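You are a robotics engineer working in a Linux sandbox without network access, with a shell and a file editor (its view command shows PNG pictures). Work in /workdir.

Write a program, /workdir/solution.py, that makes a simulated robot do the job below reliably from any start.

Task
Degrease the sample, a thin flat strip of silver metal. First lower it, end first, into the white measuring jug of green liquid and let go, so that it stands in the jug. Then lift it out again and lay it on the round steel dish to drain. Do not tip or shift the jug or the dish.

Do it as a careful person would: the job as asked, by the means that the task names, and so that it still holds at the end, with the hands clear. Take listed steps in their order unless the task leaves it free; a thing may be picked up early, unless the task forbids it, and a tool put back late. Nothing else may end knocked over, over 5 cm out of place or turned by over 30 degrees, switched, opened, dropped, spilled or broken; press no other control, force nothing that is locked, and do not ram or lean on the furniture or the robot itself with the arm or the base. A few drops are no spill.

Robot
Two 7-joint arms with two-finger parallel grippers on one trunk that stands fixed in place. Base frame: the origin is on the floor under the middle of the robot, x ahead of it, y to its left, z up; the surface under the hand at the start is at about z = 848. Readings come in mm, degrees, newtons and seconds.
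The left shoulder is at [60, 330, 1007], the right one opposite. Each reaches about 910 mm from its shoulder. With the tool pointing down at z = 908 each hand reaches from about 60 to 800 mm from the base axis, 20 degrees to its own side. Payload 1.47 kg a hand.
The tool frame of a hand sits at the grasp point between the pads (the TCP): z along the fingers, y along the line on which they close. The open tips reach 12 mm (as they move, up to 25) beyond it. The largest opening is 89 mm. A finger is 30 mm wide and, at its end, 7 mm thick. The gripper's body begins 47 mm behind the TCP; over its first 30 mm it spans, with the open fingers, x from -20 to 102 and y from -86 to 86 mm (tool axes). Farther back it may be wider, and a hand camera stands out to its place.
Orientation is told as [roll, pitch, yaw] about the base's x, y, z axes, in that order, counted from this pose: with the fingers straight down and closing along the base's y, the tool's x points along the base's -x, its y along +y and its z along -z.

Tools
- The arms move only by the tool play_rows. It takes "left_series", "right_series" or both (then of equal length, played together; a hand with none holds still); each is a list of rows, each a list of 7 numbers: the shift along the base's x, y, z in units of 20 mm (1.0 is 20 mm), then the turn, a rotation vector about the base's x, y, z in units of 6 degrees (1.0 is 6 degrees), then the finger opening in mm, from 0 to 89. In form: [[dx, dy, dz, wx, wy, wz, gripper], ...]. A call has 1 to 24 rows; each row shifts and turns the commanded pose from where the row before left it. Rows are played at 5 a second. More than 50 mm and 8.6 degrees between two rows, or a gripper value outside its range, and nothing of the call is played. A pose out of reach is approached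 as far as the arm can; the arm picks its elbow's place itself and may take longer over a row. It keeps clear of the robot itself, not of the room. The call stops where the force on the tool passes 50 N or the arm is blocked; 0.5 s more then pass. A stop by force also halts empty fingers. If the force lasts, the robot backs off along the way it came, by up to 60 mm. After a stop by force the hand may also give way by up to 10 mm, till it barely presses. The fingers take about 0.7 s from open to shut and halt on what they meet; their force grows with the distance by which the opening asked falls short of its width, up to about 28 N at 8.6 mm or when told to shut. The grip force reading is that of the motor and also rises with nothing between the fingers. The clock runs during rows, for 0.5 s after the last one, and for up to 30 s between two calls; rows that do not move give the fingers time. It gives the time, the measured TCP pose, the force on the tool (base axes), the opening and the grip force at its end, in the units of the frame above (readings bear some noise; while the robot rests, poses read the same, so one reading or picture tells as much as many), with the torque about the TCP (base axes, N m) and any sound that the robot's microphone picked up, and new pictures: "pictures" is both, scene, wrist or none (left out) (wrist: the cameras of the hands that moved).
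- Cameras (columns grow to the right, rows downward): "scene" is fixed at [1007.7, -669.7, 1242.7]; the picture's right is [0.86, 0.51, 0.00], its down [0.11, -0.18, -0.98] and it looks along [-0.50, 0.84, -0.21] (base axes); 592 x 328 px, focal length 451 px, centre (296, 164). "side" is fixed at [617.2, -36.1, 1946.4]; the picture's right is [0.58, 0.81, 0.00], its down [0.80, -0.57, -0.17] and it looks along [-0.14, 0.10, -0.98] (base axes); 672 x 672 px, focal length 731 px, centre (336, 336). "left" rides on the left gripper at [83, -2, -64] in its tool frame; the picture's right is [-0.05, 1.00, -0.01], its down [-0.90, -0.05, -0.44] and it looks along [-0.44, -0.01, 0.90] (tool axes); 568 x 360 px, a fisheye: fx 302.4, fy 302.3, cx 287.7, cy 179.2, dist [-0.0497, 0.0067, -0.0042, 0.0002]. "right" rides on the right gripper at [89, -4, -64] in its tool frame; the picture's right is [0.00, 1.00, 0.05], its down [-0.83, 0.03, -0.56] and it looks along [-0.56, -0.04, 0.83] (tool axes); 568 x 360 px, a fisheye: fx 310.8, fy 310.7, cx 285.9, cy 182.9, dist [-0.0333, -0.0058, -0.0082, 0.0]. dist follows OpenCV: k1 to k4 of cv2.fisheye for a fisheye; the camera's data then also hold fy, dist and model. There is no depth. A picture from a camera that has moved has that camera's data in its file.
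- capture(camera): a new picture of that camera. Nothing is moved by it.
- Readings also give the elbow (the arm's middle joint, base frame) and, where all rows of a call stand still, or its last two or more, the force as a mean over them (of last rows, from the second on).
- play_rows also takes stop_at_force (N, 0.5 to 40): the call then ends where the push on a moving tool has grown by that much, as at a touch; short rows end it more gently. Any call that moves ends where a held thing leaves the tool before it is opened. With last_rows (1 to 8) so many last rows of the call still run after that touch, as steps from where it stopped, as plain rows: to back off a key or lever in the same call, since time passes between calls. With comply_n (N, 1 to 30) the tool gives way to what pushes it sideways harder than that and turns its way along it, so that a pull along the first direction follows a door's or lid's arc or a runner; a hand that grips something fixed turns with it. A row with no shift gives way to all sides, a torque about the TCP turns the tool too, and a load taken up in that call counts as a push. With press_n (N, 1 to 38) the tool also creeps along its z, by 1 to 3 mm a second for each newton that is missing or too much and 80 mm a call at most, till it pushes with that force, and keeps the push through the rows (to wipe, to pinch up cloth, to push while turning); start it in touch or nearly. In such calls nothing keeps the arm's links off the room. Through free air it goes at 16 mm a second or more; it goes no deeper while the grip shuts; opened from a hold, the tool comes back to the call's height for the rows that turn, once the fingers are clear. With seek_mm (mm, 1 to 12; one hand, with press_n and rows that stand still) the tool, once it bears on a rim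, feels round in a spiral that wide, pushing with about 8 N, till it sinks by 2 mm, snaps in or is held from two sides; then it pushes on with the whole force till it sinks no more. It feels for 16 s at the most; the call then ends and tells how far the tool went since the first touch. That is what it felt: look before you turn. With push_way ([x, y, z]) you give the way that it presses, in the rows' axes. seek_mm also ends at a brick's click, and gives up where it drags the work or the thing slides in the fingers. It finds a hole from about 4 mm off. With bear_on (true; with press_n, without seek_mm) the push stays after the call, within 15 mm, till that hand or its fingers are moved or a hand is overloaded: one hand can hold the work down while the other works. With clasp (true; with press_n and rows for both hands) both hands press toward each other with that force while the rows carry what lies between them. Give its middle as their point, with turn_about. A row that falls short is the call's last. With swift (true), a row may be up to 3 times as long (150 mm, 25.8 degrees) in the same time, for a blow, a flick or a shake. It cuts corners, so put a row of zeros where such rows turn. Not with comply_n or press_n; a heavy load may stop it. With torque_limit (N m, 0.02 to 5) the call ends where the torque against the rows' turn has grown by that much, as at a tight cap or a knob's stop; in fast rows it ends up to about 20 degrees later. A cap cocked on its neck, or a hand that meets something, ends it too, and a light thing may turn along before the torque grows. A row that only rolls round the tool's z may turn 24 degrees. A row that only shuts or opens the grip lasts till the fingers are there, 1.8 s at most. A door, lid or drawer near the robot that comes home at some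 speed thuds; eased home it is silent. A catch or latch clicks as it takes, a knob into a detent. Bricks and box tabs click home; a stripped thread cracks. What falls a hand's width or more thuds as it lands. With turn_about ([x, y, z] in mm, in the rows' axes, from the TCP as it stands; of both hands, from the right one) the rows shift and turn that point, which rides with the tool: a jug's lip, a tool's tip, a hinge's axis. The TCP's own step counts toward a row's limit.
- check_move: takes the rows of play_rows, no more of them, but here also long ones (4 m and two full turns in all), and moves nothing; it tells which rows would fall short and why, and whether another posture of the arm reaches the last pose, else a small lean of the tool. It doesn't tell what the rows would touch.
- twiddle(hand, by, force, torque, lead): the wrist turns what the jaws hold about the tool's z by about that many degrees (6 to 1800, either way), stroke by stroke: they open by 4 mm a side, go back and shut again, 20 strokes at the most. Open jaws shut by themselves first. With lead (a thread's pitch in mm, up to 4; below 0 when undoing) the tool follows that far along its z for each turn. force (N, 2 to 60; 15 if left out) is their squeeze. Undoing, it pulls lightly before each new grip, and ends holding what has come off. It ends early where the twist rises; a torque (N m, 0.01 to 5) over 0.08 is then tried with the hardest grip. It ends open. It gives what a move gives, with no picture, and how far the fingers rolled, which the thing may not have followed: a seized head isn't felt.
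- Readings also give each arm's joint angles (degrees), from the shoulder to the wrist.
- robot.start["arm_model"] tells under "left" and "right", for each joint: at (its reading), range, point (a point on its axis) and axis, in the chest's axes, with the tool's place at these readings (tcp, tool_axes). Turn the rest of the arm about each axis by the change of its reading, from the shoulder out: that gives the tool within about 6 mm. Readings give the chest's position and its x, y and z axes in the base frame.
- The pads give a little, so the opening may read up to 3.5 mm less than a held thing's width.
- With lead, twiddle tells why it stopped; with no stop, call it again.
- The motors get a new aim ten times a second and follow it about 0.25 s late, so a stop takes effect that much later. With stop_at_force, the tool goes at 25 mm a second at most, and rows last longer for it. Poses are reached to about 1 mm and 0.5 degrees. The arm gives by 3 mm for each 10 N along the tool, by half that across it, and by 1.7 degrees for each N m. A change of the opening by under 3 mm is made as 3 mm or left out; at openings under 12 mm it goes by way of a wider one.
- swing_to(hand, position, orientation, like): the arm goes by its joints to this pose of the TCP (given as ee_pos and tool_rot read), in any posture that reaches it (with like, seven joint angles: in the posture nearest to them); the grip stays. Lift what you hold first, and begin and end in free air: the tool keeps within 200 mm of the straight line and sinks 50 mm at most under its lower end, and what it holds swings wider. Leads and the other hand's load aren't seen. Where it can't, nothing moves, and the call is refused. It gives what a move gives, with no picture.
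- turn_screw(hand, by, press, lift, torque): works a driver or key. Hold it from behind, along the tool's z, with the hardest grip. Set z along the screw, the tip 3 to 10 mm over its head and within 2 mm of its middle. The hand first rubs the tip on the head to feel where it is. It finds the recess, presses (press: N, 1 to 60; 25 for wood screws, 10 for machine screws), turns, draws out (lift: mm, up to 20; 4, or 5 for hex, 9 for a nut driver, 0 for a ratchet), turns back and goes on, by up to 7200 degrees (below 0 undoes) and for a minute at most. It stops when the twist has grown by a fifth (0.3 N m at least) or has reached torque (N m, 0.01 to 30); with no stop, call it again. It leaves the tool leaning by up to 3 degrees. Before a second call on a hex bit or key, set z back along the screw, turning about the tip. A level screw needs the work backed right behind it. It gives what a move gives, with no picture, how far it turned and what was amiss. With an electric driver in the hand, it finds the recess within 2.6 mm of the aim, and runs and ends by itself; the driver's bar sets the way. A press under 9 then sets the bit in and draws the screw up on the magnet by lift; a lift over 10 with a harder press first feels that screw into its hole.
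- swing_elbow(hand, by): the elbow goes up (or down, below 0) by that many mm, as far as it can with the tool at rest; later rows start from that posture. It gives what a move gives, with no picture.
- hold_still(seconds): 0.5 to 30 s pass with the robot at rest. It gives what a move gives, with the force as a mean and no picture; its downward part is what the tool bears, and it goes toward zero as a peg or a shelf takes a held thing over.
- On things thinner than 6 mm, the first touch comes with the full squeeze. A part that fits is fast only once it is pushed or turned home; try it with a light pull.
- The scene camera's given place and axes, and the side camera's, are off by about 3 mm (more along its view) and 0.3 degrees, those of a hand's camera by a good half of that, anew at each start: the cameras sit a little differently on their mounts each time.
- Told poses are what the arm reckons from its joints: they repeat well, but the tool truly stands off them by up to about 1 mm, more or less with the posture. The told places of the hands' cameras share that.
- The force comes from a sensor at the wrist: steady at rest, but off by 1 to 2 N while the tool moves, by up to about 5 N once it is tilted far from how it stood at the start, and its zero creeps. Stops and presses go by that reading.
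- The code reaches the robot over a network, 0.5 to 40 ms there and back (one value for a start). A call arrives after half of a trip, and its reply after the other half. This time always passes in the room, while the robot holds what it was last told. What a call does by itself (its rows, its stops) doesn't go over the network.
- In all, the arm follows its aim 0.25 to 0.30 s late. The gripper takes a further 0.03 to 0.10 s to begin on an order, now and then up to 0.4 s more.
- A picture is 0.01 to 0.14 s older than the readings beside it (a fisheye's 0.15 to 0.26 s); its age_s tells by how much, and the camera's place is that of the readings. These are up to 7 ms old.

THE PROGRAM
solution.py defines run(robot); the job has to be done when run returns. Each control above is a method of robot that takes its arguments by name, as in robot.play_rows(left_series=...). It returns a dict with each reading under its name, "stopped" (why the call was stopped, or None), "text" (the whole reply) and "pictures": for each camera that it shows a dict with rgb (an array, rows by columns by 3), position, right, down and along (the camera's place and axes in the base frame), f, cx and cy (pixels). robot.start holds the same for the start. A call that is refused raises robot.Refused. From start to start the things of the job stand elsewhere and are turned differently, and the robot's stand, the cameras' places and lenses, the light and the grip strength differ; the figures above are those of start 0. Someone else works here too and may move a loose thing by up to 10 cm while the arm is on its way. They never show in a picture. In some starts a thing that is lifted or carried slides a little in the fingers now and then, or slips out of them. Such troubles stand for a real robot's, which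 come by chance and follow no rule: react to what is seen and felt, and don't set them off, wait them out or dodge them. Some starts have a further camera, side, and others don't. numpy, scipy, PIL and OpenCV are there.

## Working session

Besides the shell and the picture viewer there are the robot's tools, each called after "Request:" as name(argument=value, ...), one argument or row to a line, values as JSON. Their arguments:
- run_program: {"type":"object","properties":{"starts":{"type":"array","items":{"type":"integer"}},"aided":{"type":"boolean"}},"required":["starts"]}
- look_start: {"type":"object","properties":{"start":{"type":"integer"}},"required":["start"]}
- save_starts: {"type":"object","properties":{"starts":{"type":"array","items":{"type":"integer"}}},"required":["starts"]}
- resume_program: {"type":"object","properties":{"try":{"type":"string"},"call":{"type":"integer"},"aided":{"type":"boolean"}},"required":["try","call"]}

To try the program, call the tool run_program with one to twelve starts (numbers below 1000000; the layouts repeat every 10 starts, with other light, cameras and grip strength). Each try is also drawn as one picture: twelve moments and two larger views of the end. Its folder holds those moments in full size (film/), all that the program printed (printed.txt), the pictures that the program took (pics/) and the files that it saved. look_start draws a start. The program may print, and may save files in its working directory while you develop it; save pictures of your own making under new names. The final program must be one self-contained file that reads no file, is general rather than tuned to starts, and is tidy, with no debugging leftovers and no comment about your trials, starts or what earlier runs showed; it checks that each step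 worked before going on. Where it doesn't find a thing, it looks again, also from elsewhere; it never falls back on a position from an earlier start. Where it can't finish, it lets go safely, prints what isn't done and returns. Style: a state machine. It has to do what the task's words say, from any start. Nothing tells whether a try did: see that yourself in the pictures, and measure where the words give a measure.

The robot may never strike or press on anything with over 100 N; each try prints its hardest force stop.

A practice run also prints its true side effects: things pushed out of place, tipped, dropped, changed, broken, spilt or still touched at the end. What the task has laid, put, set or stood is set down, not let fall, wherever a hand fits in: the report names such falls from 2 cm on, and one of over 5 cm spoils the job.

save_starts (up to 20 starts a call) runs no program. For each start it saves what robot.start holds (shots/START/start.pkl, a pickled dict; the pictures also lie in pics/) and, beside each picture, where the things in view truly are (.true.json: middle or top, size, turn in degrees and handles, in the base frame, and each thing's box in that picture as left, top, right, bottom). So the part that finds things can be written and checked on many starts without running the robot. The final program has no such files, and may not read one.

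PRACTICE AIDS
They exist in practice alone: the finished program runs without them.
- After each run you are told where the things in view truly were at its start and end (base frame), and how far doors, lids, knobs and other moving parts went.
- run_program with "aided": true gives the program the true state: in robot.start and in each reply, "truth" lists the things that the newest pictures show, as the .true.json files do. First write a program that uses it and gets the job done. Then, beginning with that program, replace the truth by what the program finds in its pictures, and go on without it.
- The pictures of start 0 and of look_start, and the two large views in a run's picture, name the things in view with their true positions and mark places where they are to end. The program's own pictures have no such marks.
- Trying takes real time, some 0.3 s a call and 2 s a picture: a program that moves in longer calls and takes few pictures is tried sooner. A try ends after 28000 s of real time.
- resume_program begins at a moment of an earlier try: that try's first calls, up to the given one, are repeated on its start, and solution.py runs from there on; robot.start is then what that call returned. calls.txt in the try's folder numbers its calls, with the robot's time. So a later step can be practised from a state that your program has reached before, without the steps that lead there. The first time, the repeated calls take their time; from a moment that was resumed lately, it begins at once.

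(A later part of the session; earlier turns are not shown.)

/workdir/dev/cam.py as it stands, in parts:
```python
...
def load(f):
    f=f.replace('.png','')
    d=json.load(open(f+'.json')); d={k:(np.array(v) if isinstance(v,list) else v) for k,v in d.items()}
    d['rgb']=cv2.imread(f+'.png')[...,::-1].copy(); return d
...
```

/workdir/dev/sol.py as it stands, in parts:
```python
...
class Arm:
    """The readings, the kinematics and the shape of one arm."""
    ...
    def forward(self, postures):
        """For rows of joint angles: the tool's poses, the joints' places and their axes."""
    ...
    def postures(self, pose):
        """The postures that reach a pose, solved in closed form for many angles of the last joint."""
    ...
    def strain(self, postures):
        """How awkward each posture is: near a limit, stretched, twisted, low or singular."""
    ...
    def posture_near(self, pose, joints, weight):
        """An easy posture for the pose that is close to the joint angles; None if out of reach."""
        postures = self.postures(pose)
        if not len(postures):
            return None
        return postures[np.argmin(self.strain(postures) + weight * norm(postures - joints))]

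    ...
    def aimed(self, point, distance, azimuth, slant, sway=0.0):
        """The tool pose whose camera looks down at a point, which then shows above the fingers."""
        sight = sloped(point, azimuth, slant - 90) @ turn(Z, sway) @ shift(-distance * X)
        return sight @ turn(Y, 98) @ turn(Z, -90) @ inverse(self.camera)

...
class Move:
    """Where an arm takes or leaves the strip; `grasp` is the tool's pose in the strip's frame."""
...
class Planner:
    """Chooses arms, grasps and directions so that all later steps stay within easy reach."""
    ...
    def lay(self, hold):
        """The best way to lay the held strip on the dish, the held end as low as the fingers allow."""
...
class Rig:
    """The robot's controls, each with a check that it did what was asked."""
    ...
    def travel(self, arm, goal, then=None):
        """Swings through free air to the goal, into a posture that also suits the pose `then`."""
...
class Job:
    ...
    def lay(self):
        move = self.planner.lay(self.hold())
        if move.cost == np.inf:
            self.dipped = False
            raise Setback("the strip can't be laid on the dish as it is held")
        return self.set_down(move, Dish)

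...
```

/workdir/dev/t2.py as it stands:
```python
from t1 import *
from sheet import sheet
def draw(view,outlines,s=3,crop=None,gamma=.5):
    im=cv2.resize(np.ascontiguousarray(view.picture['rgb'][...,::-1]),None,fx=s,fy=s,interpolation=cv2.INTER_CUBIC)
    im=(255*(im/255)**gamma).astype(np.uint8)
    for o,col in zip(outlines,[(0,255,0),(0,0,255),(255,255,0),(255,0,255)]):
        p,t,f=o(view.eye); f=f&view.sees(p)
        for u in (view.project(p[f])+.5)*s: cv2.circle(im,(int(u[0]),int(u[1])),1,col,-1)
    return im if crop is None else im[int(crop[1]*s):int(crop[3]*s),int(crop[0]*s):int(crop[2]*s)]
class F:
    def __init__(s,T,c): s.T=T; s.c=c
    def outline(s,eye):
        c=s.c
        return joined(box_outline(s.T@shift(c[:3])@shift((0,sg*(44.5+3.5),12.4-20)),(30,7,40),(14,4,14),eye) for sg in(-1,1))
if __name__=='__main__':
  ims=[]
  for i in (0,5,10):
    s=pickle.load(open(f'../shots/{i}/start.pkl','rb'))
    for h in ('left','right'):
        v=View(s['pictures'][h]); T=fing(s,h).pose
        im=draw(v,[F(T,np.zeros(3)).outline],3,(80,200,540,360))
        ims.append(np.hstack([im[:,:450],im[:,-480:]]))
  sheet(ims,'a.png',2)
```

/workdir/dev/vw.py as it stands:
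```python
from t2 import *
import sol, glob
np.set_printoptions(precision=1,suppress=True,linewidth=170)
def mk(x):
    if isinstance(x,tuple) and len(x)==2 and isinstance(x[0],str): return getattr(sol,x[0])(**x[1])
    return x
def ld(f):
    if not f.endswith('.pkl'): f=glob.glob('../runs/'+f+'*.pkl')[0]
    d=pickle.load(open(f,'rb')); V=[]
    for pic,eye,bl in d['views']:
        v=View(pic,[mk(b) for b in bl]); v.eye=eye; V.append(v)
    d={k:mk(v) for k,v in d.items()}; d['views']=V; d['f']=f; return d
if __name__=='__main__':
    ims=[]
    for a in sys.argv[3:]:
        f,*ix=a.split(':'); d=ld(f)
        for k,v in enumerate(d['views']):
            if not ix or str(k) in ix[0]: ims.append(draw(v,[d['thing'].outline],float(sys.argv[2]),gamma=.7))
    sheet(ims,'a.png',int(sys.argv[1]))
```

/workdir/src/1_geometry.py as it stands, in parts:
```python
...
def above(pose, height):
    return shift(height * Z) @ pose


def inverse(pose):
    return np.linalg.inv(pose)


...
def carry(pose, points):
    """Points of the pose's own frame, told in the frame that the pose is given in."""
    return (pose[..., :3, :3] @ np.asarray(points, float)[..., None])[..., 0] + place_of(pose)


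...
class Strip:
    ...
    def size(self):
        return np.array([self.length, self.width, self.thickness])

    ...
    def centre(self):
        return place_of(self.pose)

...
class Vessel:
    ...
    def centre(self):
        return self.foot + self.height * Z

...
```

```bash
cd /workdir && cat > dev/seg.sh <<'E'
#!/bin/bash
# seg.sh run from to
awk -v a=$2 -v b=$3 '/^    #/{n=substr($1,2)+0} n>=a && n<=b && NF && !/check_vessels|^== (find_v|recover|check)/' /workdir/runs/$1/printed.txt | sed -e 's/size.*ERR/ERR/' -e 's/\.0\b//g' -e 's/  */ /g' -e 's/stopped in row.*/STOP/' -e 's/\[ /[/g' | cut -c1-150
E
bash dev/seg.sh 009_start133 150 232 | grep -v swing; grep -E 'strip_near' runs/009_start13[469]/printed.txt | sed -e 's/size.*ERR/ERR/' -e 's/runs.009_start//' -e 's/printed.txt:  SEE strip_near//' -e 's/strip \[[^]]*\]//' | awk 'NR<10 || (NR>28)' | cut -c1-120
```

```text
 SEE strip_near v34 sup 0.81 [0.78, 0.83] strip [755.6 -215.3 926.2] az 167.9 tilt 79.7 ERR [-0.4 -1.3 -0.8] (yaw -14 tilt 80)
== take #152 t=201 cpu=44
 PLAN take right cost 5.3 slant 60 roll 0 g [66.9 0. 15.4] az 168 rise 79.7 tool [729.3 -209. 989.3]
 #153 205s play_ r [714.4 -252.2 1075.7] F[0.2 0.4 -0.3] g52.8/0 bar [756, -214, 927] y-14 t80 
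 #156 212s play_ r [729.3 -209.2 1021.3] F[0.5 0.4 -0.3] g52.5/0 bar [756, -214, 927] y-14 t80 
 SEE approach v35 sup 0.76 [0.76] strip [755.6 -214.4 927.5] az 167.9 tilt 79.7 ERR [-0.4 -0.4 0.5] (yaw -14 tilt 80)
 #159 216s play_ r [729.3 -209.2 998.4] F[0.2 0.6 0. ] g52.5/0.1 bar [756, -214, 927] y-14 t80 
 SEE approach v36 sup 0.78 [0.78] strip [755.7 -214.7 926.4] az 166.5 tilt 79.7 ERR [-0.3 -0.7 -0.6] (yaw -14 tilt 80)
 #162 218s play_ r [729.4 -209.8 989.4] F[0.6 0.7 -0.1] g52.5/0 bar [756, -214, 927] y-14 t80 
 #163 220s play_ r [729.4 -209.4 989.5] F[0.1 1.3 -0.3] g40/20.1 bar [756, -216, 927] y-12 t80 rel [19.6 -0.1 65.4] 
 #164 221s play_ r [729.2 -209.2 1001.6] F[0.3 0.7 -2.6] g40/20 bar [755, -215, 939] y-12 t80 rel [20.1 0.7 64.9] 
 #165 222s play_ r [728.7 -209.8 1034.4] F[0.3 0.6 -0.1] g0/15.8 bar [754, -217, 927] y-13 t82 rel [49.2 -0.9 99. ] STOP
TAKE: the strip has slipped out of the fingers
 #166 224s play_ r [728.9 -209.7 1034.3] F[0.4 0.6 0. ] g52.8/0 bar [754, -217, 927] y-13 t82 
== find_strip #171 t=225 cpu=45
 SEE strip_near v39 sup 0.81 [0.84, 0.78] strip [754.1 -217.4 926.5] az 167.8 tilt 81.1 ERR [0.1 -0.4 -0.5] (yaw -13 tilt 82)
== take #178 t=234 cpu=48
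 PLAN take right cost 7.2 slant -0 roll 180 g [59.6 0. 18.4] az 168 rise 81 tool [727.4 -211.1 982.5]
 #179 241s play_ r [712.3 -252.6 1073.6] F[0.1 0.3 -0.8] g52.8/0.1 bar [754, -217, 927] y-13 t82 
 !! moved jug [798, -232, 909] -> [802, -232, 909]
 #182 250s play_ r [727.5 -211. 1013.6] F[0.5 0.9 -2.2] g52.8/0.1 bar [796, -222, 919] y172 t121 
 SEE approach v40 sup 0.40 [0.4] strip [754.3 -218.3 924.1] az 178.6 tilt 81.1 ERR [-41.7 3.7 5.1] (yaw 172 tilt 121)
TAKE: the strip is no longer where it was
 #185 253s play_ r [727.3 -210.4 1076. ] F[0.3 0.9 -2. ] g52.8/0.1 bar [796, -222, 919] y172 t121 
== find_strip #190 t=254 cpu=52
 SEE strip_near v43 sup 0.84 [0.81, 0.86] strip [795.4 -222.5 919.3] az -8.8 tilt 59.9 ERR [-0.6 -0.5 0.3] (yaw 172 tilt 121)
== take #198 t=264 cpu=55
 PLAN take right cost 16.3 slant -0 roll 180 g [73.1 0. 18.4] az -9 rise 59.9 tool [815.9 -226.1 991.7]
 #199 271s play_ r [710.6 -254.7 1074.4] F[0.2 0.5 -0.4] g52.8/0 bar [796, -222, 919] y172 t121 
 #201 275s play_ r [816.1 -225.3 1023.8] F[0.3 0.8 -1.1] g52.8/0 bar [796, -222, 919] y172 t121 
 SEE approach v44 sup 0.99 [0.99] strip [795.9 -222.2 920. ] az -8.6 tilt 59.9 ERR [-0.1 -0.2 1. ] (yaw 172 tilt 121)
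 #204 278s play_ r [815.5 -227. 1001.1] F[0.4 0.7 -0.6] g52.8/0 bar [796, -222, 919] y172 t121 
 SEE approach v45 sup 0.98 [0.98] strip [795.7 -222.6 919.8] az -8.8 tilt 59.9 ERR [-0.3 -0.6 0.8] (yaw 172 tilt 121)
 #207 282s play_ r [816.1 -226. 991.1] F[0.2 0.5 -0.9] g52.8/0.2 bar [796, -222, 919] y172 t121 
 #208 283s play_ r [817. -225.3 990.5] F[0.4 0.4 -0.5] g40/20.4 bar [796, -222, 919] y172 t121 rel [-72.5 0.1 17.7] 
 #209 285s play_ r [816.4 -225.6 1002.3] F[0.5 0.4 -3.3] g40/19.6 bar [796, -223, 931] y172 t120 rel [-72. 0.7 18.1] 
 #210 288s play_ r [816.5 -225.6 1123.9] F[0.4 0.7 -3.5] g40/20.1 bar [796, -222, 1052] y172 t120 rel [-72.6 -0.2 18.2] 
 SEE measure_hold v46 sup 0.89 [0.99, 0.76, 0.98, 0.46] strip [793.9 -221.9 1050.3] az -8.4 tilt 57.4 ERR [-2.1 0.1 -1.7] (yaw 172 tilt 120)
== dip #215 t=289 cpu=59
 PLAN dip right cost 3.1 slant -2 roll 180 g [74. 0. 20.2] az 15 rise 80 tool [803.5 -216.8 1003.6]
 SEE measure_hold v49 sup 0.77 [0.93, 0.82, 0.91, 0.43] strip [811.7 -214.2 1059.1] az 16.4 tilt 81.7 ERR [-0.3 -0.2 -1.9] (yaw -162 tilt 98)
 #223 295s play_ r [804.3 -216.7 1136.5] F[0.5 0.6 -4.3] g40/18.8 bar [811, -215, 1062] y-165 t99 rel [-72.4 0.4 18.9] 
 #224 300s play_ r [804.4 -216.8 1042.4] F[0.6 0.7 -4.2] g40/19.9 bar [811, -215, 968] y-165 t99 rel [-72.3 0.2 18.8] 
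 #225 302s play_ r [804.2 -216.2 1022.5] F[0.2 0.7 -4.2] g40/19.8 bar [811, -214, 948] y-165 t99 rel [-72.4 -0.1 19.1] 
 #226 306s play_ r [804.9 -216.9 1001.7] F[0.4 0.7 -1.6] g40/20 bar [811, -216, 927] y-162 t99 rel [-72.7 0.4 18.1] STOP
 #227 307s play_ r [804.9 -217. 1001.7] F[0.1 0.9 -1.5] g52.5/0.1 bar [814, -215, 927] y-166 t102 
 #228 309s play_ r [804.3 -216.8 1064.5] F[0.5 0.8 -1.8] g52.5/0.1 bar [814, -215, 927] y-166 t102 
== find_strip #228 t=309 cpu=60
134/ v03 sup 0.97 [0.99, 0.96]  az 51.6 tilt 0.0 ERR [-0.6 -0.2 -1.5] (yaw 52.0 tilt 0)
134/ v07 sup 0.81 [0.69, 0.94]  az 52.8 tilt 0.0 ERR [-0.4  1.7  1.4] (yaw 53.0 tilt 0)
134/ v24 sup 0.77 [0.77, 0.77]  az 44.3 tilt 0.0 ERR [ 63.3 101.6 -70.1] (yaw 2.0 tilt 81)
134/ v27 sup 0.83 [0.83, 0.83]  az 4.8 tilt 82.8 ERR [1.5 1.1 0.6] (yaw 2.0 tilt 81)
134/ v36 sup 0.82 [0.89, 0.75]  az 4.4 tilt 73.6 ERR [1.9 1.2 2.1] (yaw 3.0 tilt 71)
134/ v45 sup 0.82 [0.91, 0.74]  az 1.3 tilt 72.1 ERR [1.  0.2 1.8] (yaw 0.0 tilt 71)
134/ v54 sup 0.75 [0.74, 0.77]  az 44.0 tilt 0.0 ERR [ 64.4 103.8 -69.1] (yaw 2.0 tilt 77)
134/ v57 sup 0.81 [0.82, 0.81]  az 2.1 tilt 75.2 ERR [-1.4  0.3 -2. ] (yaw 2.0 tilt 77)
134/ v66 sup 0.80 [0.89, 0.71]  az 1.8 tilt 74.1 ERR [0.2 1.1 2.3] (yaw 0.0 tilt 72)
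134/ v106 sup 0.57 [0.49, 0.66]  az -57.8 tilt 14.8 ERR [247.4 649.1 -51.5] (yaw 1.0 tilt 70)
134/ v107 sup 0.62 [0.42, 0.79]  az 134.8 tilt 0.0 ERR [143.8 683.9 -67.1] (yaw 1.0 tilt 70)
134/ v110 sup 0.60 [0.7, 0.48]  az 134.9 tilt 0.0 ERR [126.5 716.6 -67.1] (yaw 1.0 tilt 70)
134/ v111 sup 0.55 [0.42, 0.68]  az 134.7 tilt 4.3 ERR [236.1 639.4 -26.6] (yaw 1.0 tilt 70)
134/ v112 sup 0.60 [0.4, 0.78]  az 135.2 tilt 0.0 ERR [135.1 689.1 -67.1] (yaw 1.0 tilt 70)
134/ v113 sup 0.64 [0.72, 0.49]  az 43.7 tilt 3.4 ERR [ 88.  758.6  41.3] (yaw 1.0 tilt 70)
134/ v116 sup 0.62 [0.7, 0.54]  az 42.4 tilt 0.0 ERR [ 91.2 852.7 -67.1] (yaw 1.0 tilt 70)
134/ v119 sup 0.65 [0.6, 0.71]  az 43.9 tilt 0.0 ERR [118.  932.7 -67.1] (yaw 1.0 tilt 70)
134/ v122 sup 0.71 [0.78, 0.63]  az 44.5 tilt 0.0 ERR [ 91.4 965.4 -67.1] (yaw 1.0 tilt 70)
136/ v03 sup 1.00 [1.0, 0.99]  az 32.2 tilt 0.0 ERR [ 1.  -1.3 -2.9] (yaw -147.0 tilt 0)
136/ v08 sup 0.95 [0.95, 0.95]  az 40.7 tilt 0.0 ERR [-1.   1.  -0.7] (yaw -139.0 tilt 0)
136/ v25 sup 0.76 [0.78, 0.73]  az -46.1 tilt 80.2 ERR [ 0.2 -0.3 -1.1] (yaw 133.0 tilt 79)
136/ v47 sup 0.87 [0.78, 0.96]  az -95.0 tilt 80.3 ERR [ 1.3 -3.2 -1.1] (yaw 90.0 tilt 78)
136/ v56 sup 0.86 [0.87, 0.85]  az -45.9 tilt 77.0 ERR [ 0.9 -1.  -0.2] (yaw 135.0 tilt 77)
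136/ v65 sup 0.87 [0.82, 0.92]  az -47.5 tilt 80.6 ERR [ 2.2 -2.5 -1.3] (yaw 133.0 tilt 79)
136/ v74 sup 0.90 [0.87, 0.93]  az -46.8 tilt 77.8 ERR [ 1.1 -0.1 -0.3] (yaw 134.0 tilt 78)
136/ v83 sup 0.83 [0.88, 0.78]  az -47.5 tilt 76.7 ERR [ 0.8  0.1 -0.6] (yaw 134.0 tilt 77)
136/ v92 sup 0.79 [0.94, 0.65]  az -48.8 tilt 74.9 ERR [ 0.7 -1.   0. ] (yaw 133.0 tilt 76)
136/ v101 sup 0.79 [0.9, 0.67]  az -46.2 tilt 74.9 ERR [ 0.4 -0.6  0.2] (yaw 135.0 tilt 76)
136/ v110 sup 0.76 [0.91, 0.61]  az -50.1 tilt 75.4 ERR [ 0.5 -0.7  0.3] (yaw 131.0 tilt 76)
136/ v119 sup 0.76 [0.91, 0.61]  az -49.8 tilt 76.6 ERR [ 0.7  0.2 -1.2] (yaw 132.0 tilt 77)
136/ v124 sup 0.92 [0.91, 0.93]  az -77.1 tilt 81.5 ERR [ 0.7  0.1 -1.7] (yaw 104.0 tilt 82)
136/ v133 sup 0.82 [0.84, 0.81]  az -49.9 tilt 78.0 ERR [ 0.8 -0.7  0.4] (yaw 132.0 tilt 77)
136/ v142 sup 0.65 [0.59, 0.71]  az 40.3 tilt 0.0 ERR [ 80.1 -38.9 -69.8] (yaw 131.0 tilt 78)
136/ v145 sup 0.88 [0.9, 0.67]  az -48.5 tilt 77.6 ERR [ 0.6 -0.5 -0.7] (yaw 131.0 tilt 78)
136/ v150 sup 0.72 [0.83, 0.61]  az -48.2 tilt 77.2 ERR [-1.2  2.8 -0.6] (yaw 132.0 tilt 80)
136/ v159 sup 0.58 [0.68, 0.45]  az 36.1 tilt 0.0 ERR [-116.8 -110.4  -68.8] (yaw 131.0 tilt 76)
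136/ v160 sup 0.50 [0.35, 0.63]  az -142.0 tilt 25.8 ERR [ 12.6 -93.1 -32. ] (yaw 131.0 tilt 76)
136/ v161 sup 0.63 [0.64, 0.61]  az 37.8 tilt 0.0 ERR [ 66.1 727.5 -68.8] (yaw 131.0 tilt 76)
136/ v165 sup 0.80 [0.75, 0.86]  az 38.5 tilt 0.0 ERR [ 16.  761.5 -68.8] (yaw 131.0 tilt 76)
136/ v169 sup 0.83 [0.78, 0.89]  az 38.7 tilt 0.0 ERR [-47.  770.6 -68.8] (yaw 131.0 tilt 76)
136/ v174 sup 0.81 [0.89, 0.73]  az 38.5 tilt 0.0 ERR [-68.5 801.  -68.8] (yaw 131.0 tilt 76)
136/ v178 sup 0.82 [0.87, 0.78]  az 38.7 tilt 0.0 ERR [-124.6  795.   -68.8] (yaw 131.0 tilt 76)
136/ v182 sup 0.79 [0.85, 0.72]  az 38.8 tilt 0.0 ERR [-126.1  824.   -68.8] (yaw 131.0 tilt 76)
136/ v186 sup 0.73 [0.69, 0.76]  az 39.0 tilt 0.0 ERR [-163.5  821.2  -68.8] (yaw 131.0 tilt 76)
136/ v190 sup 0.68 [0.66, 0.71]  az 99.0 tilt 0.0 ERR [-147.4  864.4  -68.8] (yaw 131.0 tilt 76)
139/ v03 sup 1.00 [0.99, 1.0]  az 34.9 tilt 0.0 ERR [-1.4 -0.1 -2.3] (yaw -145.0 tilt 0)
139/ v12 sup 0.79 [0.77, 0.8]  az 31.8 tilt 76.1 ERR [-2.1  0.3 -2. ] (yaw -149.0 tilt 77)
139/ v45 sup 0.74 [0.73, 0.74]  az 150.9 tilt 77.7 ERR [-0.3  0.2 -2.1] (yaw -30.0 tilt 78)
139/ v54 sup 0.76 [0.82, 0.7]  az 4.0 tilt 74.0 ERR [-2.6  0.7 -3. ] (yaw -176.0 tilt 103)
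```

```bash
cd /workdir && bash dev/seg.sh 009_start133 179 182; grep -h ' swing ' runs/009*/printed.txt | grep -o 'dq [0-9]*' | awk '{b=int($2/10)*10; c[b]++} END{for(k in c) print k,c[k]}' | sort -n | tr '\n' ';'; sed -n '179,183p' runs/009_start133/calls.txt | cut -c1-420; echo; bash dev/seg.sh 009_start139 84 100;  bash dev/seg.sh 009_start139 186 193; cd dev; python vw.py 3 1.1 009_start130/v12 009_start130/v14 009_start134/v30:0 009_start138/v06:0 009_start136/v28:0 009_start134/v24:0 009_start133/v52:0 009_start136/v169:0
```

```text
 #179 241s play_ r [712.3 -252.6 1073.6] F[0.1 0.3 -0.8] g52.8/0.1 bar [754, -217, 927] y-13 t82 
 #180 243s swing r [720.1 -231. 1058.9] F[0.2 1.1 -0.5] g52.8/0.1 dq 2 bar [754, -217, 927] y-13 t82 
 !! moved jug [798, -232, 909] -> [802, -232, 909]
 #181 248s swing r [727. -210.6 1045. ] F[0.3 1. -1.8] g52.8/0 dq 189 bar [796, -222, 919] y172 t121 
 #182 250s play_ r [727.5 -211. 1013.6] F[0.5 0.9 -2.2] g52.8/0.1 bar [796, -222, 919] y172 t121 
 SEE approach v40 sup 0.40 [0.4] strip [754.3 -218.3 924.1] az 178.6 tilt 81.1 ERR [-41.7 3.7 5.1] (yaw 172 tilt 121)
TAKE: the strip is no longer where it was
0 691;10 37;20 11;30 1;40 2;180 1;179 241.4 s play_rows
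180 243.3 s swing_to
181 247.6 s swing_to
182 250.3 s play_rows
183 251.3 s hold_still

 #84 133s play_ l [620.7 55.5 982.8] F[0.1 0. 0.1] g40/28 bar [621, 55, 919] y-147 t77 rel [17.5 0.2 61.4] 
 #85 134s play_ l [620.5 56.3 994.6] F[-0.2 0.1 -2.4] g40/27.9 bar [621, 55, 931] y-147 t77 rel [17.6 -0.6 61.1] 
 #86 137s play_ l [620.9 54.4 1114.9] F[-0.1 0.1 -2.6] g40/28.1 bar [621, 54, 1051] y-147 t77 rel [17.6 0.2 61.4] 
 SEE measure_hold v15 sup 0.85 [0.95, 0.77, 0.92, 0.1] strip [623.6 55.3 1050.7] az 31.8 tilt 75.6 ERR [2.6 1.3 -0.3] (yaw -147 tilt 77)
== dip #91 t=138 cpu=33
 PLAN dip left cost 3.5 slant 60 roll 0 g [61.8 0. 18.8] az -75 rise 80 tool [601.5 21.3 982.3]
 #92 143s swing l [612.6 59.5 1113.6] F[-0.4 0.1 -2.4] g40/28.3 dq 1 bar [619, 47, 1052] y-90 t70 rel [17.7 -0.5 60.6] 
 #93 144s swing l [603.7 58.7 1110.7] F[0.1 0.1 -3. ] g40/28.1 dq 5 bar [619, 41, 1051] y-61 t59 rel [18. -0.7 61.5] 
 #94 145s swing l [593.8 51.7 1109.8] F[-0.3 0.3 -2.8] g40/27.8 dq 0 bar [617, 36, 1053] y-37 t52 rel [17.9 -0.4 60.8] 
 #95 147s swing l [588.4 41.2 1110. ] F[-0.2 0. -2.9] g40/27.5 dq 1 bar [612, 32, 1051] y-16 t57 rel [15.2 -0.7 62.4] 
 #96 148s swing l [588.4 30.7 1110.7] F[-0.3 0.4 -3.2] g40/27.5 dq 1 bar [608, 26, 1050] y4 t67 rel [14.8 -0.2 62.2] 
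 #97 150s swing l [593.8 23.4 1113.6] F[-0.1 0.3 -2.5] g40/27.2 dq 0 bar [605, 17, 1047] y16 t82 rel [12.7 -0.4 66.6] 
 #98 151s swing l [601.1 21.8 1114.6] F[-0.4 0.1 -2.7] g40/27.8 dq 0 bar [605, 11, 1048] y160 t90 rel [12.5 1. 66.4] 
 SEE measure_hold v18 sup 0.71 [0.94, 0.56, 0.67, 0] strip [605.1 7.2 1046.6] az -81.1 tilt 89.1 ERR [1.1 -3.8 -1.4] (yaw 140 tilt 90)
DIP: the strip has slid in the fingers
 SEE measure_hold v23 sup 0.72 [0.94, 0.58, 0.67, 0] strip [605.1 7.2 1046.6] az -79.1 tilt 88.7 ERR [1.1 -3.8 -1.4] (yaw 140 tilt 90)
== dip #113 t=156 cpu=37
 PLAN dip left cost 3.9 slant 68 roll 0 g [67.4 -0. 16.8] az 15 rise 80 tool [618.4 46.3 987.5]
 #186 256s play_ r [546.6 69. 988.7] F[1.4 -1.2 0.3] g53.6/0 bar [573, 55, 919] y-30 t78 
 SEE approach v47 sup 0.66 [0.66] strip [571.8 54.6 919.1] az 151.7 tilt 77.7 ERR [-1.2 -0.4 0.1] (yaw -30 tilt 78)
 #189 259s play_ r [546.5 69.9 979.1] F[1.7 -1.4 0.2] g53.6/0.1 bar [573, 55, 919] y-30 t78 
 #190 260s play_ r [546.6 69.7 979. ] F[1.7 -1.3 0.3] g40/27.4 bar [573, 55, 919] y-28 t78 rel [18.6 0.6 64.6] 
 #191 262s play_ r [546.3 70. 992.7] F[1.6 -1.1 1.7] g40/26.5 bar [572, 57, 920] y-25 t81 rel [28.3 1.4 72.9] 
 #192 265s play_ r [546.6 69.8 1109.7] F[1.3 -1.3 -2.1] g40/27.6 bar [572, 56, 1037] y-26 t81 rel [27.9 0.7 73.1] 
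 SEE measure_hold v48 sup 0.77 [0.94, 0.93, 0.96, 0.32] strip [574. 53.8 1036. ] az 149.9 tilt 82.7 ERR [2. -2.2 -1. ] (yaw -26 tilt 81)
== dip #197 t=266 cpu=69
 PLAN dip right cost 3.8 slant 55 roll 0 g [77.3 0. 22.1] az 0 rise 80 tool [615.6 40.4 998.1]
```

View /workdir/dev/a.png

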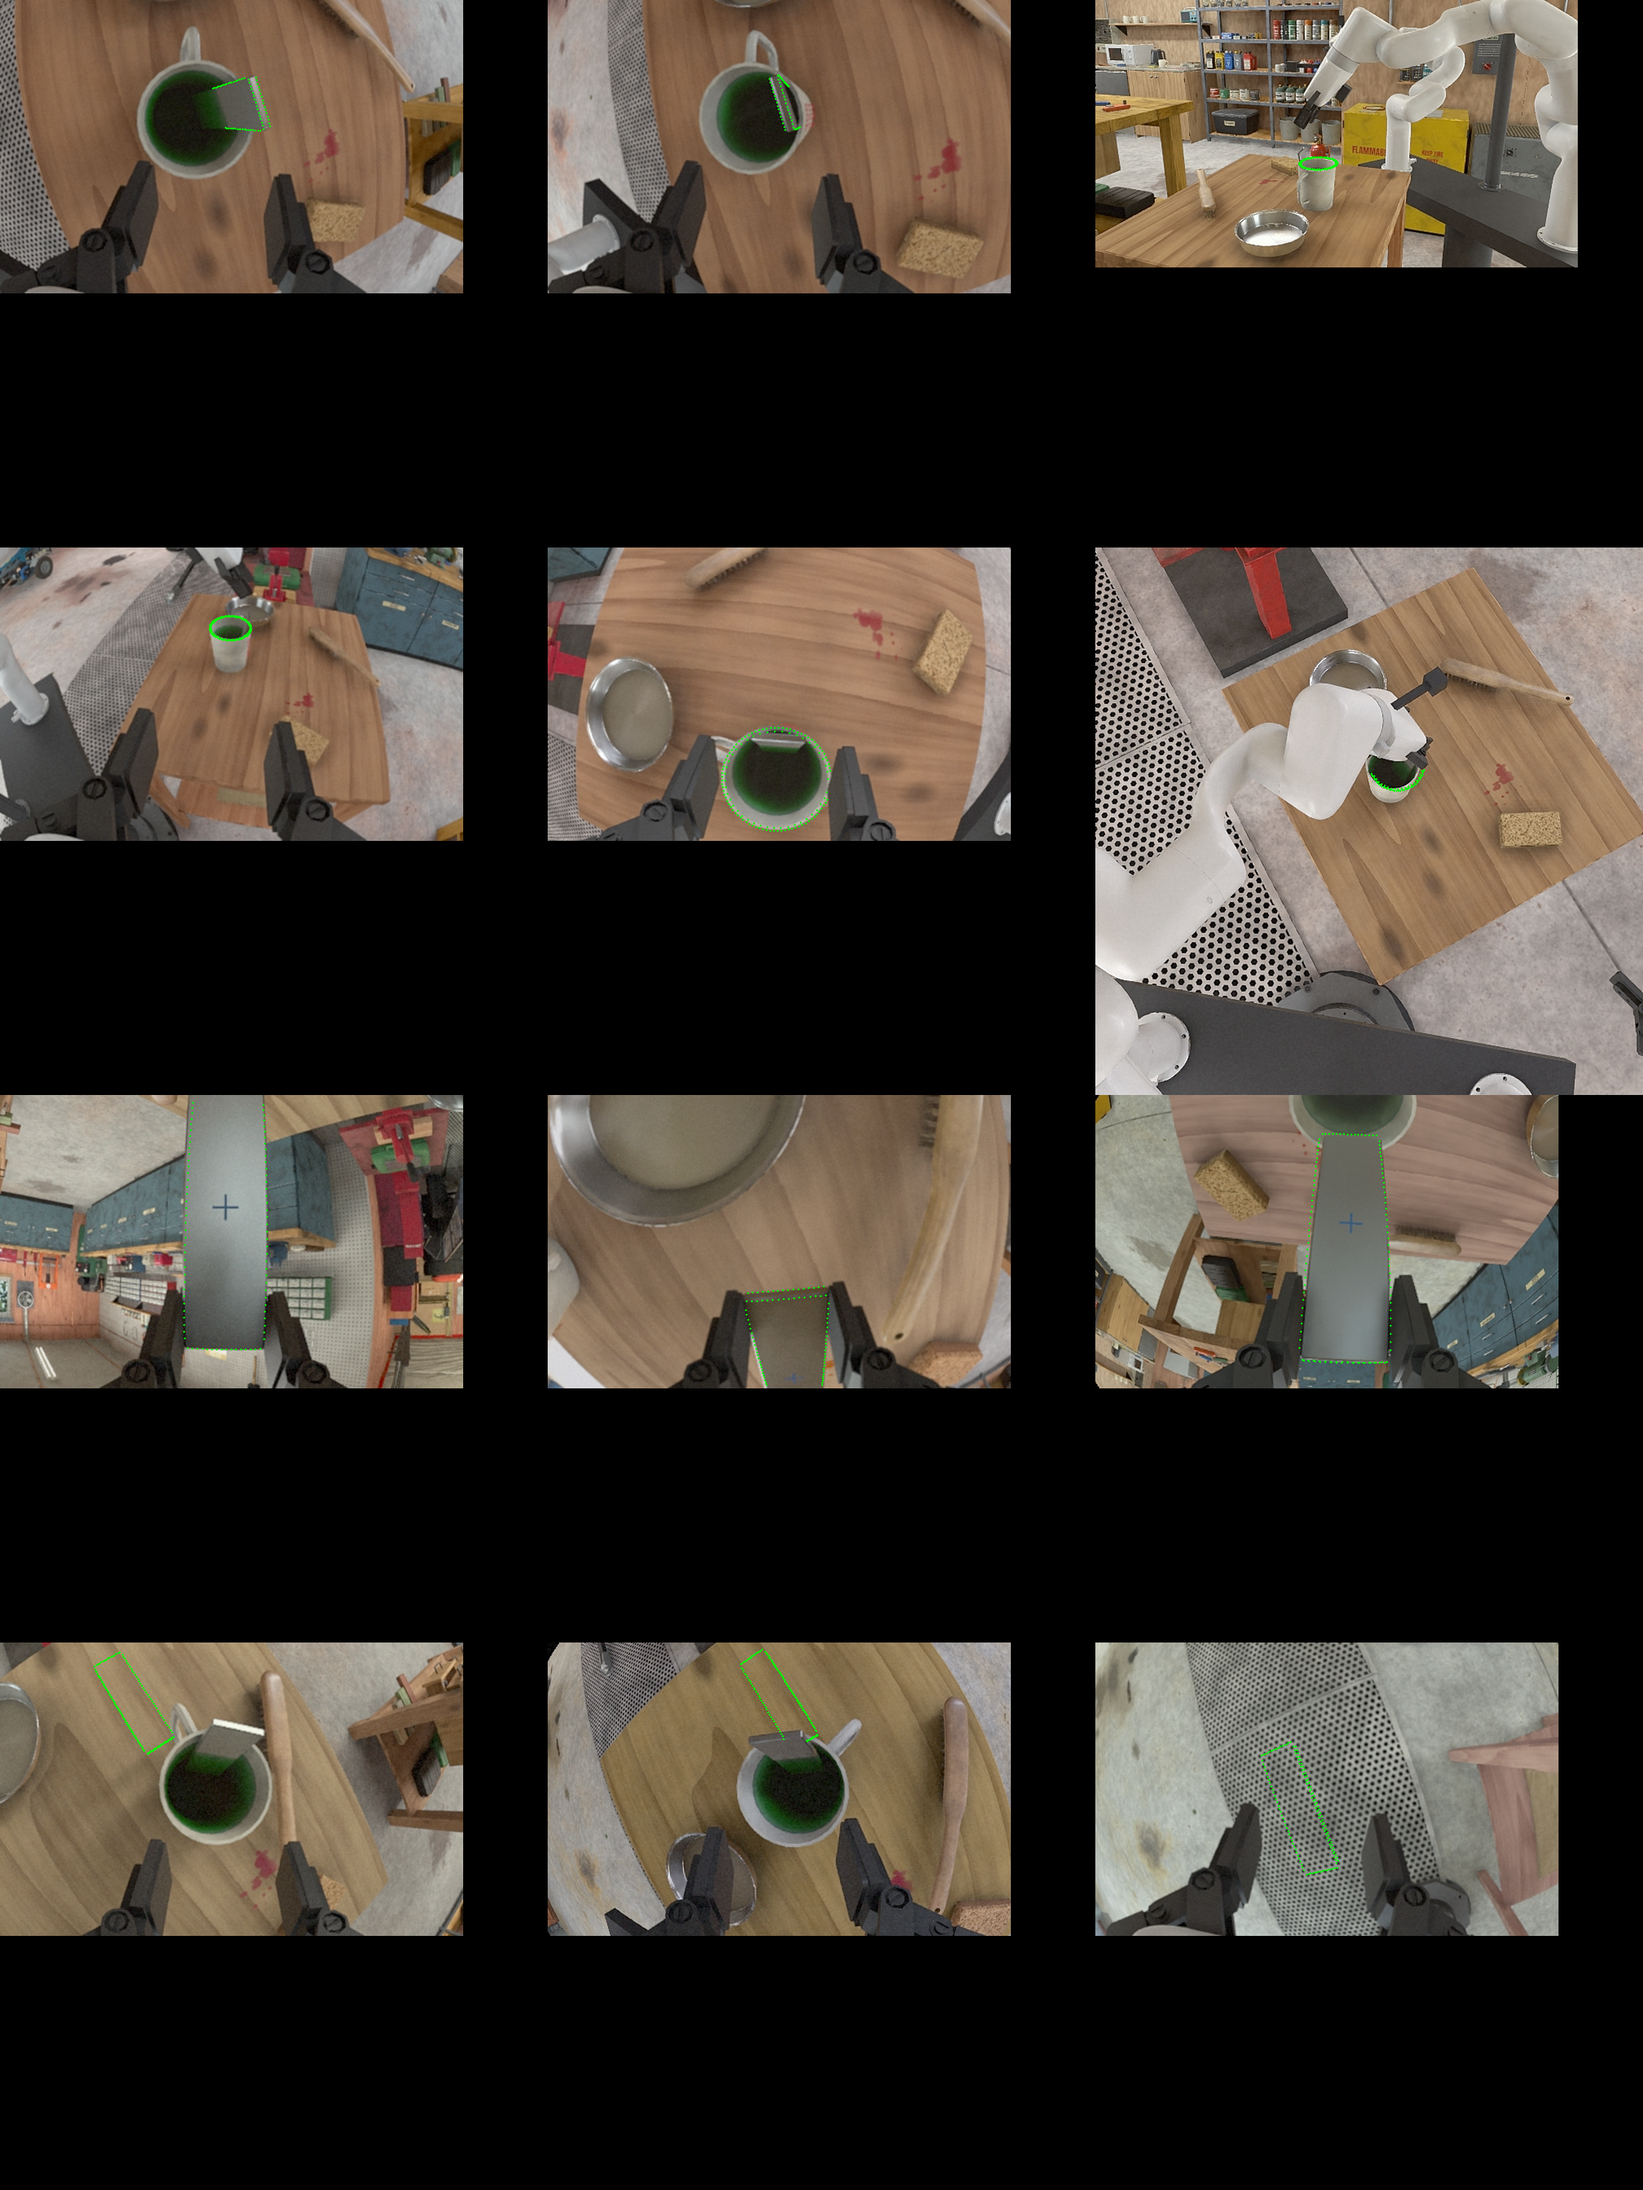

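```bash
cd /workdir/dev && cat > t7.py <<'E'
from vw import *
s=pickle.load(open(f'../shots/3/start.pkl','rb')); a=Arm('right',s); print(a.limits)
d=ld('009_start133/v40'); T=above(d['tool'],31); print(T)
Q=a.postures(T); c=a.strain(Q); q=a.posture_near(T,a.posture_near(above(T,-62),Q[c.argmin()],.003),.03); print(q,c.min()); print(a.forward(q[None])[1][0])
for h in ('left','right'):
    a=Arm(h,s); T=a.aimed(np.array([640, 0, 850]), 700, -50 * np.sign(a.shoulder[1]), 48); Q=a.postures(T); c=a.strain(Q); print(Q[c.argmin()],c.min())
E
python t7.py; cd ..; bash dev/seg.sh 009_start139 222 238 | head -22;  sed -n '239,240p' runs/009_start139/calls.txt; bash dev/seg.sh 009_start138 41 44;  bash dev/seg.sh 009_start135 50 66 | grep PLAN | head -3
```

```text
[[-175. -116. -175.   -3. -175.  -95. -175.]
 [ 175.  118.  175.  181.  175.  178.  175.]]
[[  -0.2   -0.2    1.   727.5]
 [   0.    -1.    -0.2 -211.1]
 [   1.    -0.     0.2 1044.9]
 [   0.     0.     0.     1. ]]
[ 48.8  48.3 -32.4 106.7  46.9 -61.7  -3. ] 0.301705153237082
[[  60.  -330.1 1007. ]
 [  60.  -330.1 1007. ]
 [ 204.  -165.5 1202. ]
 [ 244.6 -161.8 1168.8]
 [ 503.3 -150.7  931.7]
 [ 503.3 -150.7  931.7]
 [ 583.9 -175.4 1021.7]]
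[ -1.6 -64.1 -31.6 143.9  37.9  69.4 -78. ] 0.2387719507050589
[  1.4 -62.4 -34.9 140.7  38.9  77.1 -78. ] 0.22917459776741345
 #222 309s swing l [623.4 41.8 1041.6] F[-0.4 0.9 0.3] g53.6/0.1 dq 1 bar [626, 41, 919] y-176 t103 
 #223 312s play_ l [621.7 42.4 1012. ] F[-0.3 0.9 0.6] g53.6/0 bar [626, 41, 919] y-176 t103 
 SEE approach v55 sup 0.98 [0.98] strip [624. 41.2 918. ] az 4.1 tilt 74 ERR [-2. 0.2 -1. ] (yaw -176 tilt 103)
 #226 315s play_ l [622.1 41.4 988.6] F[-0.2 0.9 0.6] g53.6/0 bar [626, 41, 919] y-176 t103 
 SEE approach v56 sup 0.90 [0.9] strip [623.9 41.3 917.5] az 2.6 tilt 74 ERR [-2.1 0.3 -1.5] (yaw -176 tilt 103)
 #229 318s play_ l [622.9 42.6 978.5] F[-0.3 0.8 -0.1] g53.6/0.2 bar [626, 41, 919] y-176 t103 
 #230 320s play_ l [622.9 42.4 978.7] F[0. 0.7 0.4] g40/27.9 bar [626, 42, 919] y-175 t103 rel [-56.5 0.1 19.5] 
 #231 321s play_ l [622.2 42. 990.4] F[-0.1 0.9 -2.4] g40/27.8 bar [626, 41, 931] y-175 t103 rel [-56. 0.7 20.1] 
 #232 324s play_ l [623.9 42. 1111.7] F[-0.1 0.8 -2.2] g40/27.9 bar [627, 42, 1052] y-175 t103 rel [-56.5 -0.4 19.5] 
 SEE measure_hold v57 sup 0.77 [0.93, 0.6, 0.79, 0.83] strip [628.9 41.8 1047.5] az 4.1 tilt 75.4 ERR [0.9 -0.2 -3.5] (yaw -175 tilt 103)
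== lay #237 t=325 cpu=77
 PLAN lay left cost 2.3 slant 1 roll 180 g [60.5 0. 20.8] az 120 rise -11.9 tool [713.5 298.8 888.6]
 #238 329s swing l [654.1 116.5 1091.1] F[-0.3 1. -2.3] g40/28.2 dq 5 bar [651, 85, 1040] y-125 t106 rel [-56.6 0.1 20.1] 
LAY: swing_to was refused: it found no way there; nothing moved
 SEE measure_hold v62 sup 0.76 [0.91, 0.59, 0.74, 0.82] strip [651.7 81.8 1036.1] az 54.4 tilt 74 ERR [0.7 -3.2 -4.9] (yaw -124 tilt 106)
== lay #248 t=331 cpu=78
 PLAN lay left cost 2.1 slant 2 roll 180 g [62.1 0. 20.5] az -135 rise 15 tool [686.6 214.1 916.1]
LAY: a pose is out of reach
 SEE measure_hold v67 sup 0.77 [0.91, 0.59, 0.78, 0.82] strip [651.9 82. 1036.3] az 54.5 tilt 74.1 ERR [0.9 -3. -4.7] (yaw -124 tilt 106)
== lay #258 t=335 cpu=80
 PLAN lay left cost 2.1 slant 2 roll 180 g [61.8 0. 20.4] az -135 rise 15 tool [686.8 214.2 916. ]
LAY: a pose is out of reach
239 330.0 s hold_still
240 330.0 s capture
 #41 63s play_ l [681.4 115.8 883.8] F[0.5 0.4 -0.2] g40/27.7 bar [732, 144, 862] y-151 t0 rel [-58. 0.2 21.6] 
 #42 64s play_ l [681.1 116.2 895.6] F[0. 0.2 -2.6] g40/28.4 bar [732, 145, 873] y-151 t0 rel [-58.7 0.6 22.1] 
 #43 66s play_ l [680.8 114.6 945.5] F[0.1 0.3 -3. ] g40/28.1 bar [732, 143, 923] y-151 t0 rel [-58.5 0.1 22.5] 
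 SEE measure_hold v06 sup 0.65 [0.93, 0.71, 0.8, 0.19] strip [733.6 143.9 918.5] az -151.2 tilt 2.9 ERR [1.6 -0.1 -5.5] (yaw -151 tilt 0)
== dip #48 t=67 cpu=16
 PLAN dip left cost 7 slant 3 roll 180 g [61.4 -0. 24.3] az 0 rise 80 tool [815.6 -97.2 995.9]
DIP: there is no free way for the arm
 PLAN take right cost 9.7 slant -0 roll 180 g [58.8 0. 21.9] az -53 rise 0 tool [559.2 -217.4 874.5]
 PLAN dip right cost inf slant -2 roll 180 g [57.5 0. 22.5] az 0 rise 80 tool [732.7 52.7 980.9]
 PLAN dip right cost inf slant -2 roll 180 g [57.5 0. 22.5] az 0 rise 80 tool [732.7 52.7 980.9]
```

```bash
cd /workdir/dev && cat > t7.py <<'E'
from vw import *
s=pickle.load(open(f'../shots/9/start.pkl','rb'))
class R: start=s
rig=Rig(R); a=rig.arms[0]
d=ld('009_start139/v58'); a.pose=d['tool']; a.load=d['load']; a.opening=40; a.joints=a.posture_near(a.pose,np.zeros(7),0); rig.things=[d['jug'],d['dish']]; rig.table=d['jug'].foot[2]
P=Planner(rig.arms,d['jug'],d['dish']); m=P.lay(Move(a,d['strip'],inverse(a.load.pose))); print(a.joints,m.cost)
def call(c,**k):
    q=np.array(k['like']); print(np.array(k['position']),q,a.forward(q[None])[1][0][[3,5]].ravel())
rig.call=call
rig.travel(a,above(m.tool,d['jug'].centre[2]+25-m.strip.bottom),m.tool)
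print(carry(inverse(a.model_tool),a.points[5:]))
E
python t7.py
```

```text
[-68.2 -47.4  84.5 124.  -13.5  -5.6  63. ] 2.3315140534286938
[ 677.9  202.1 1045.1] [-14.6   6.2  21.8 117.4 -76.7   5.2 156. ] [ 142.5  331.5 1293.1  468.5  285.8 1170.8]
[ 713.5  298.8 1006. ] [-10.9  32.3  14.5  69.6   3.9  71.9 120. ] [ 258.5  355.  1227.5  609.5  347.4 1237.2]
[[  59.3   47.7 -246.7]
 [   0.1    0.  -149.8]]
```

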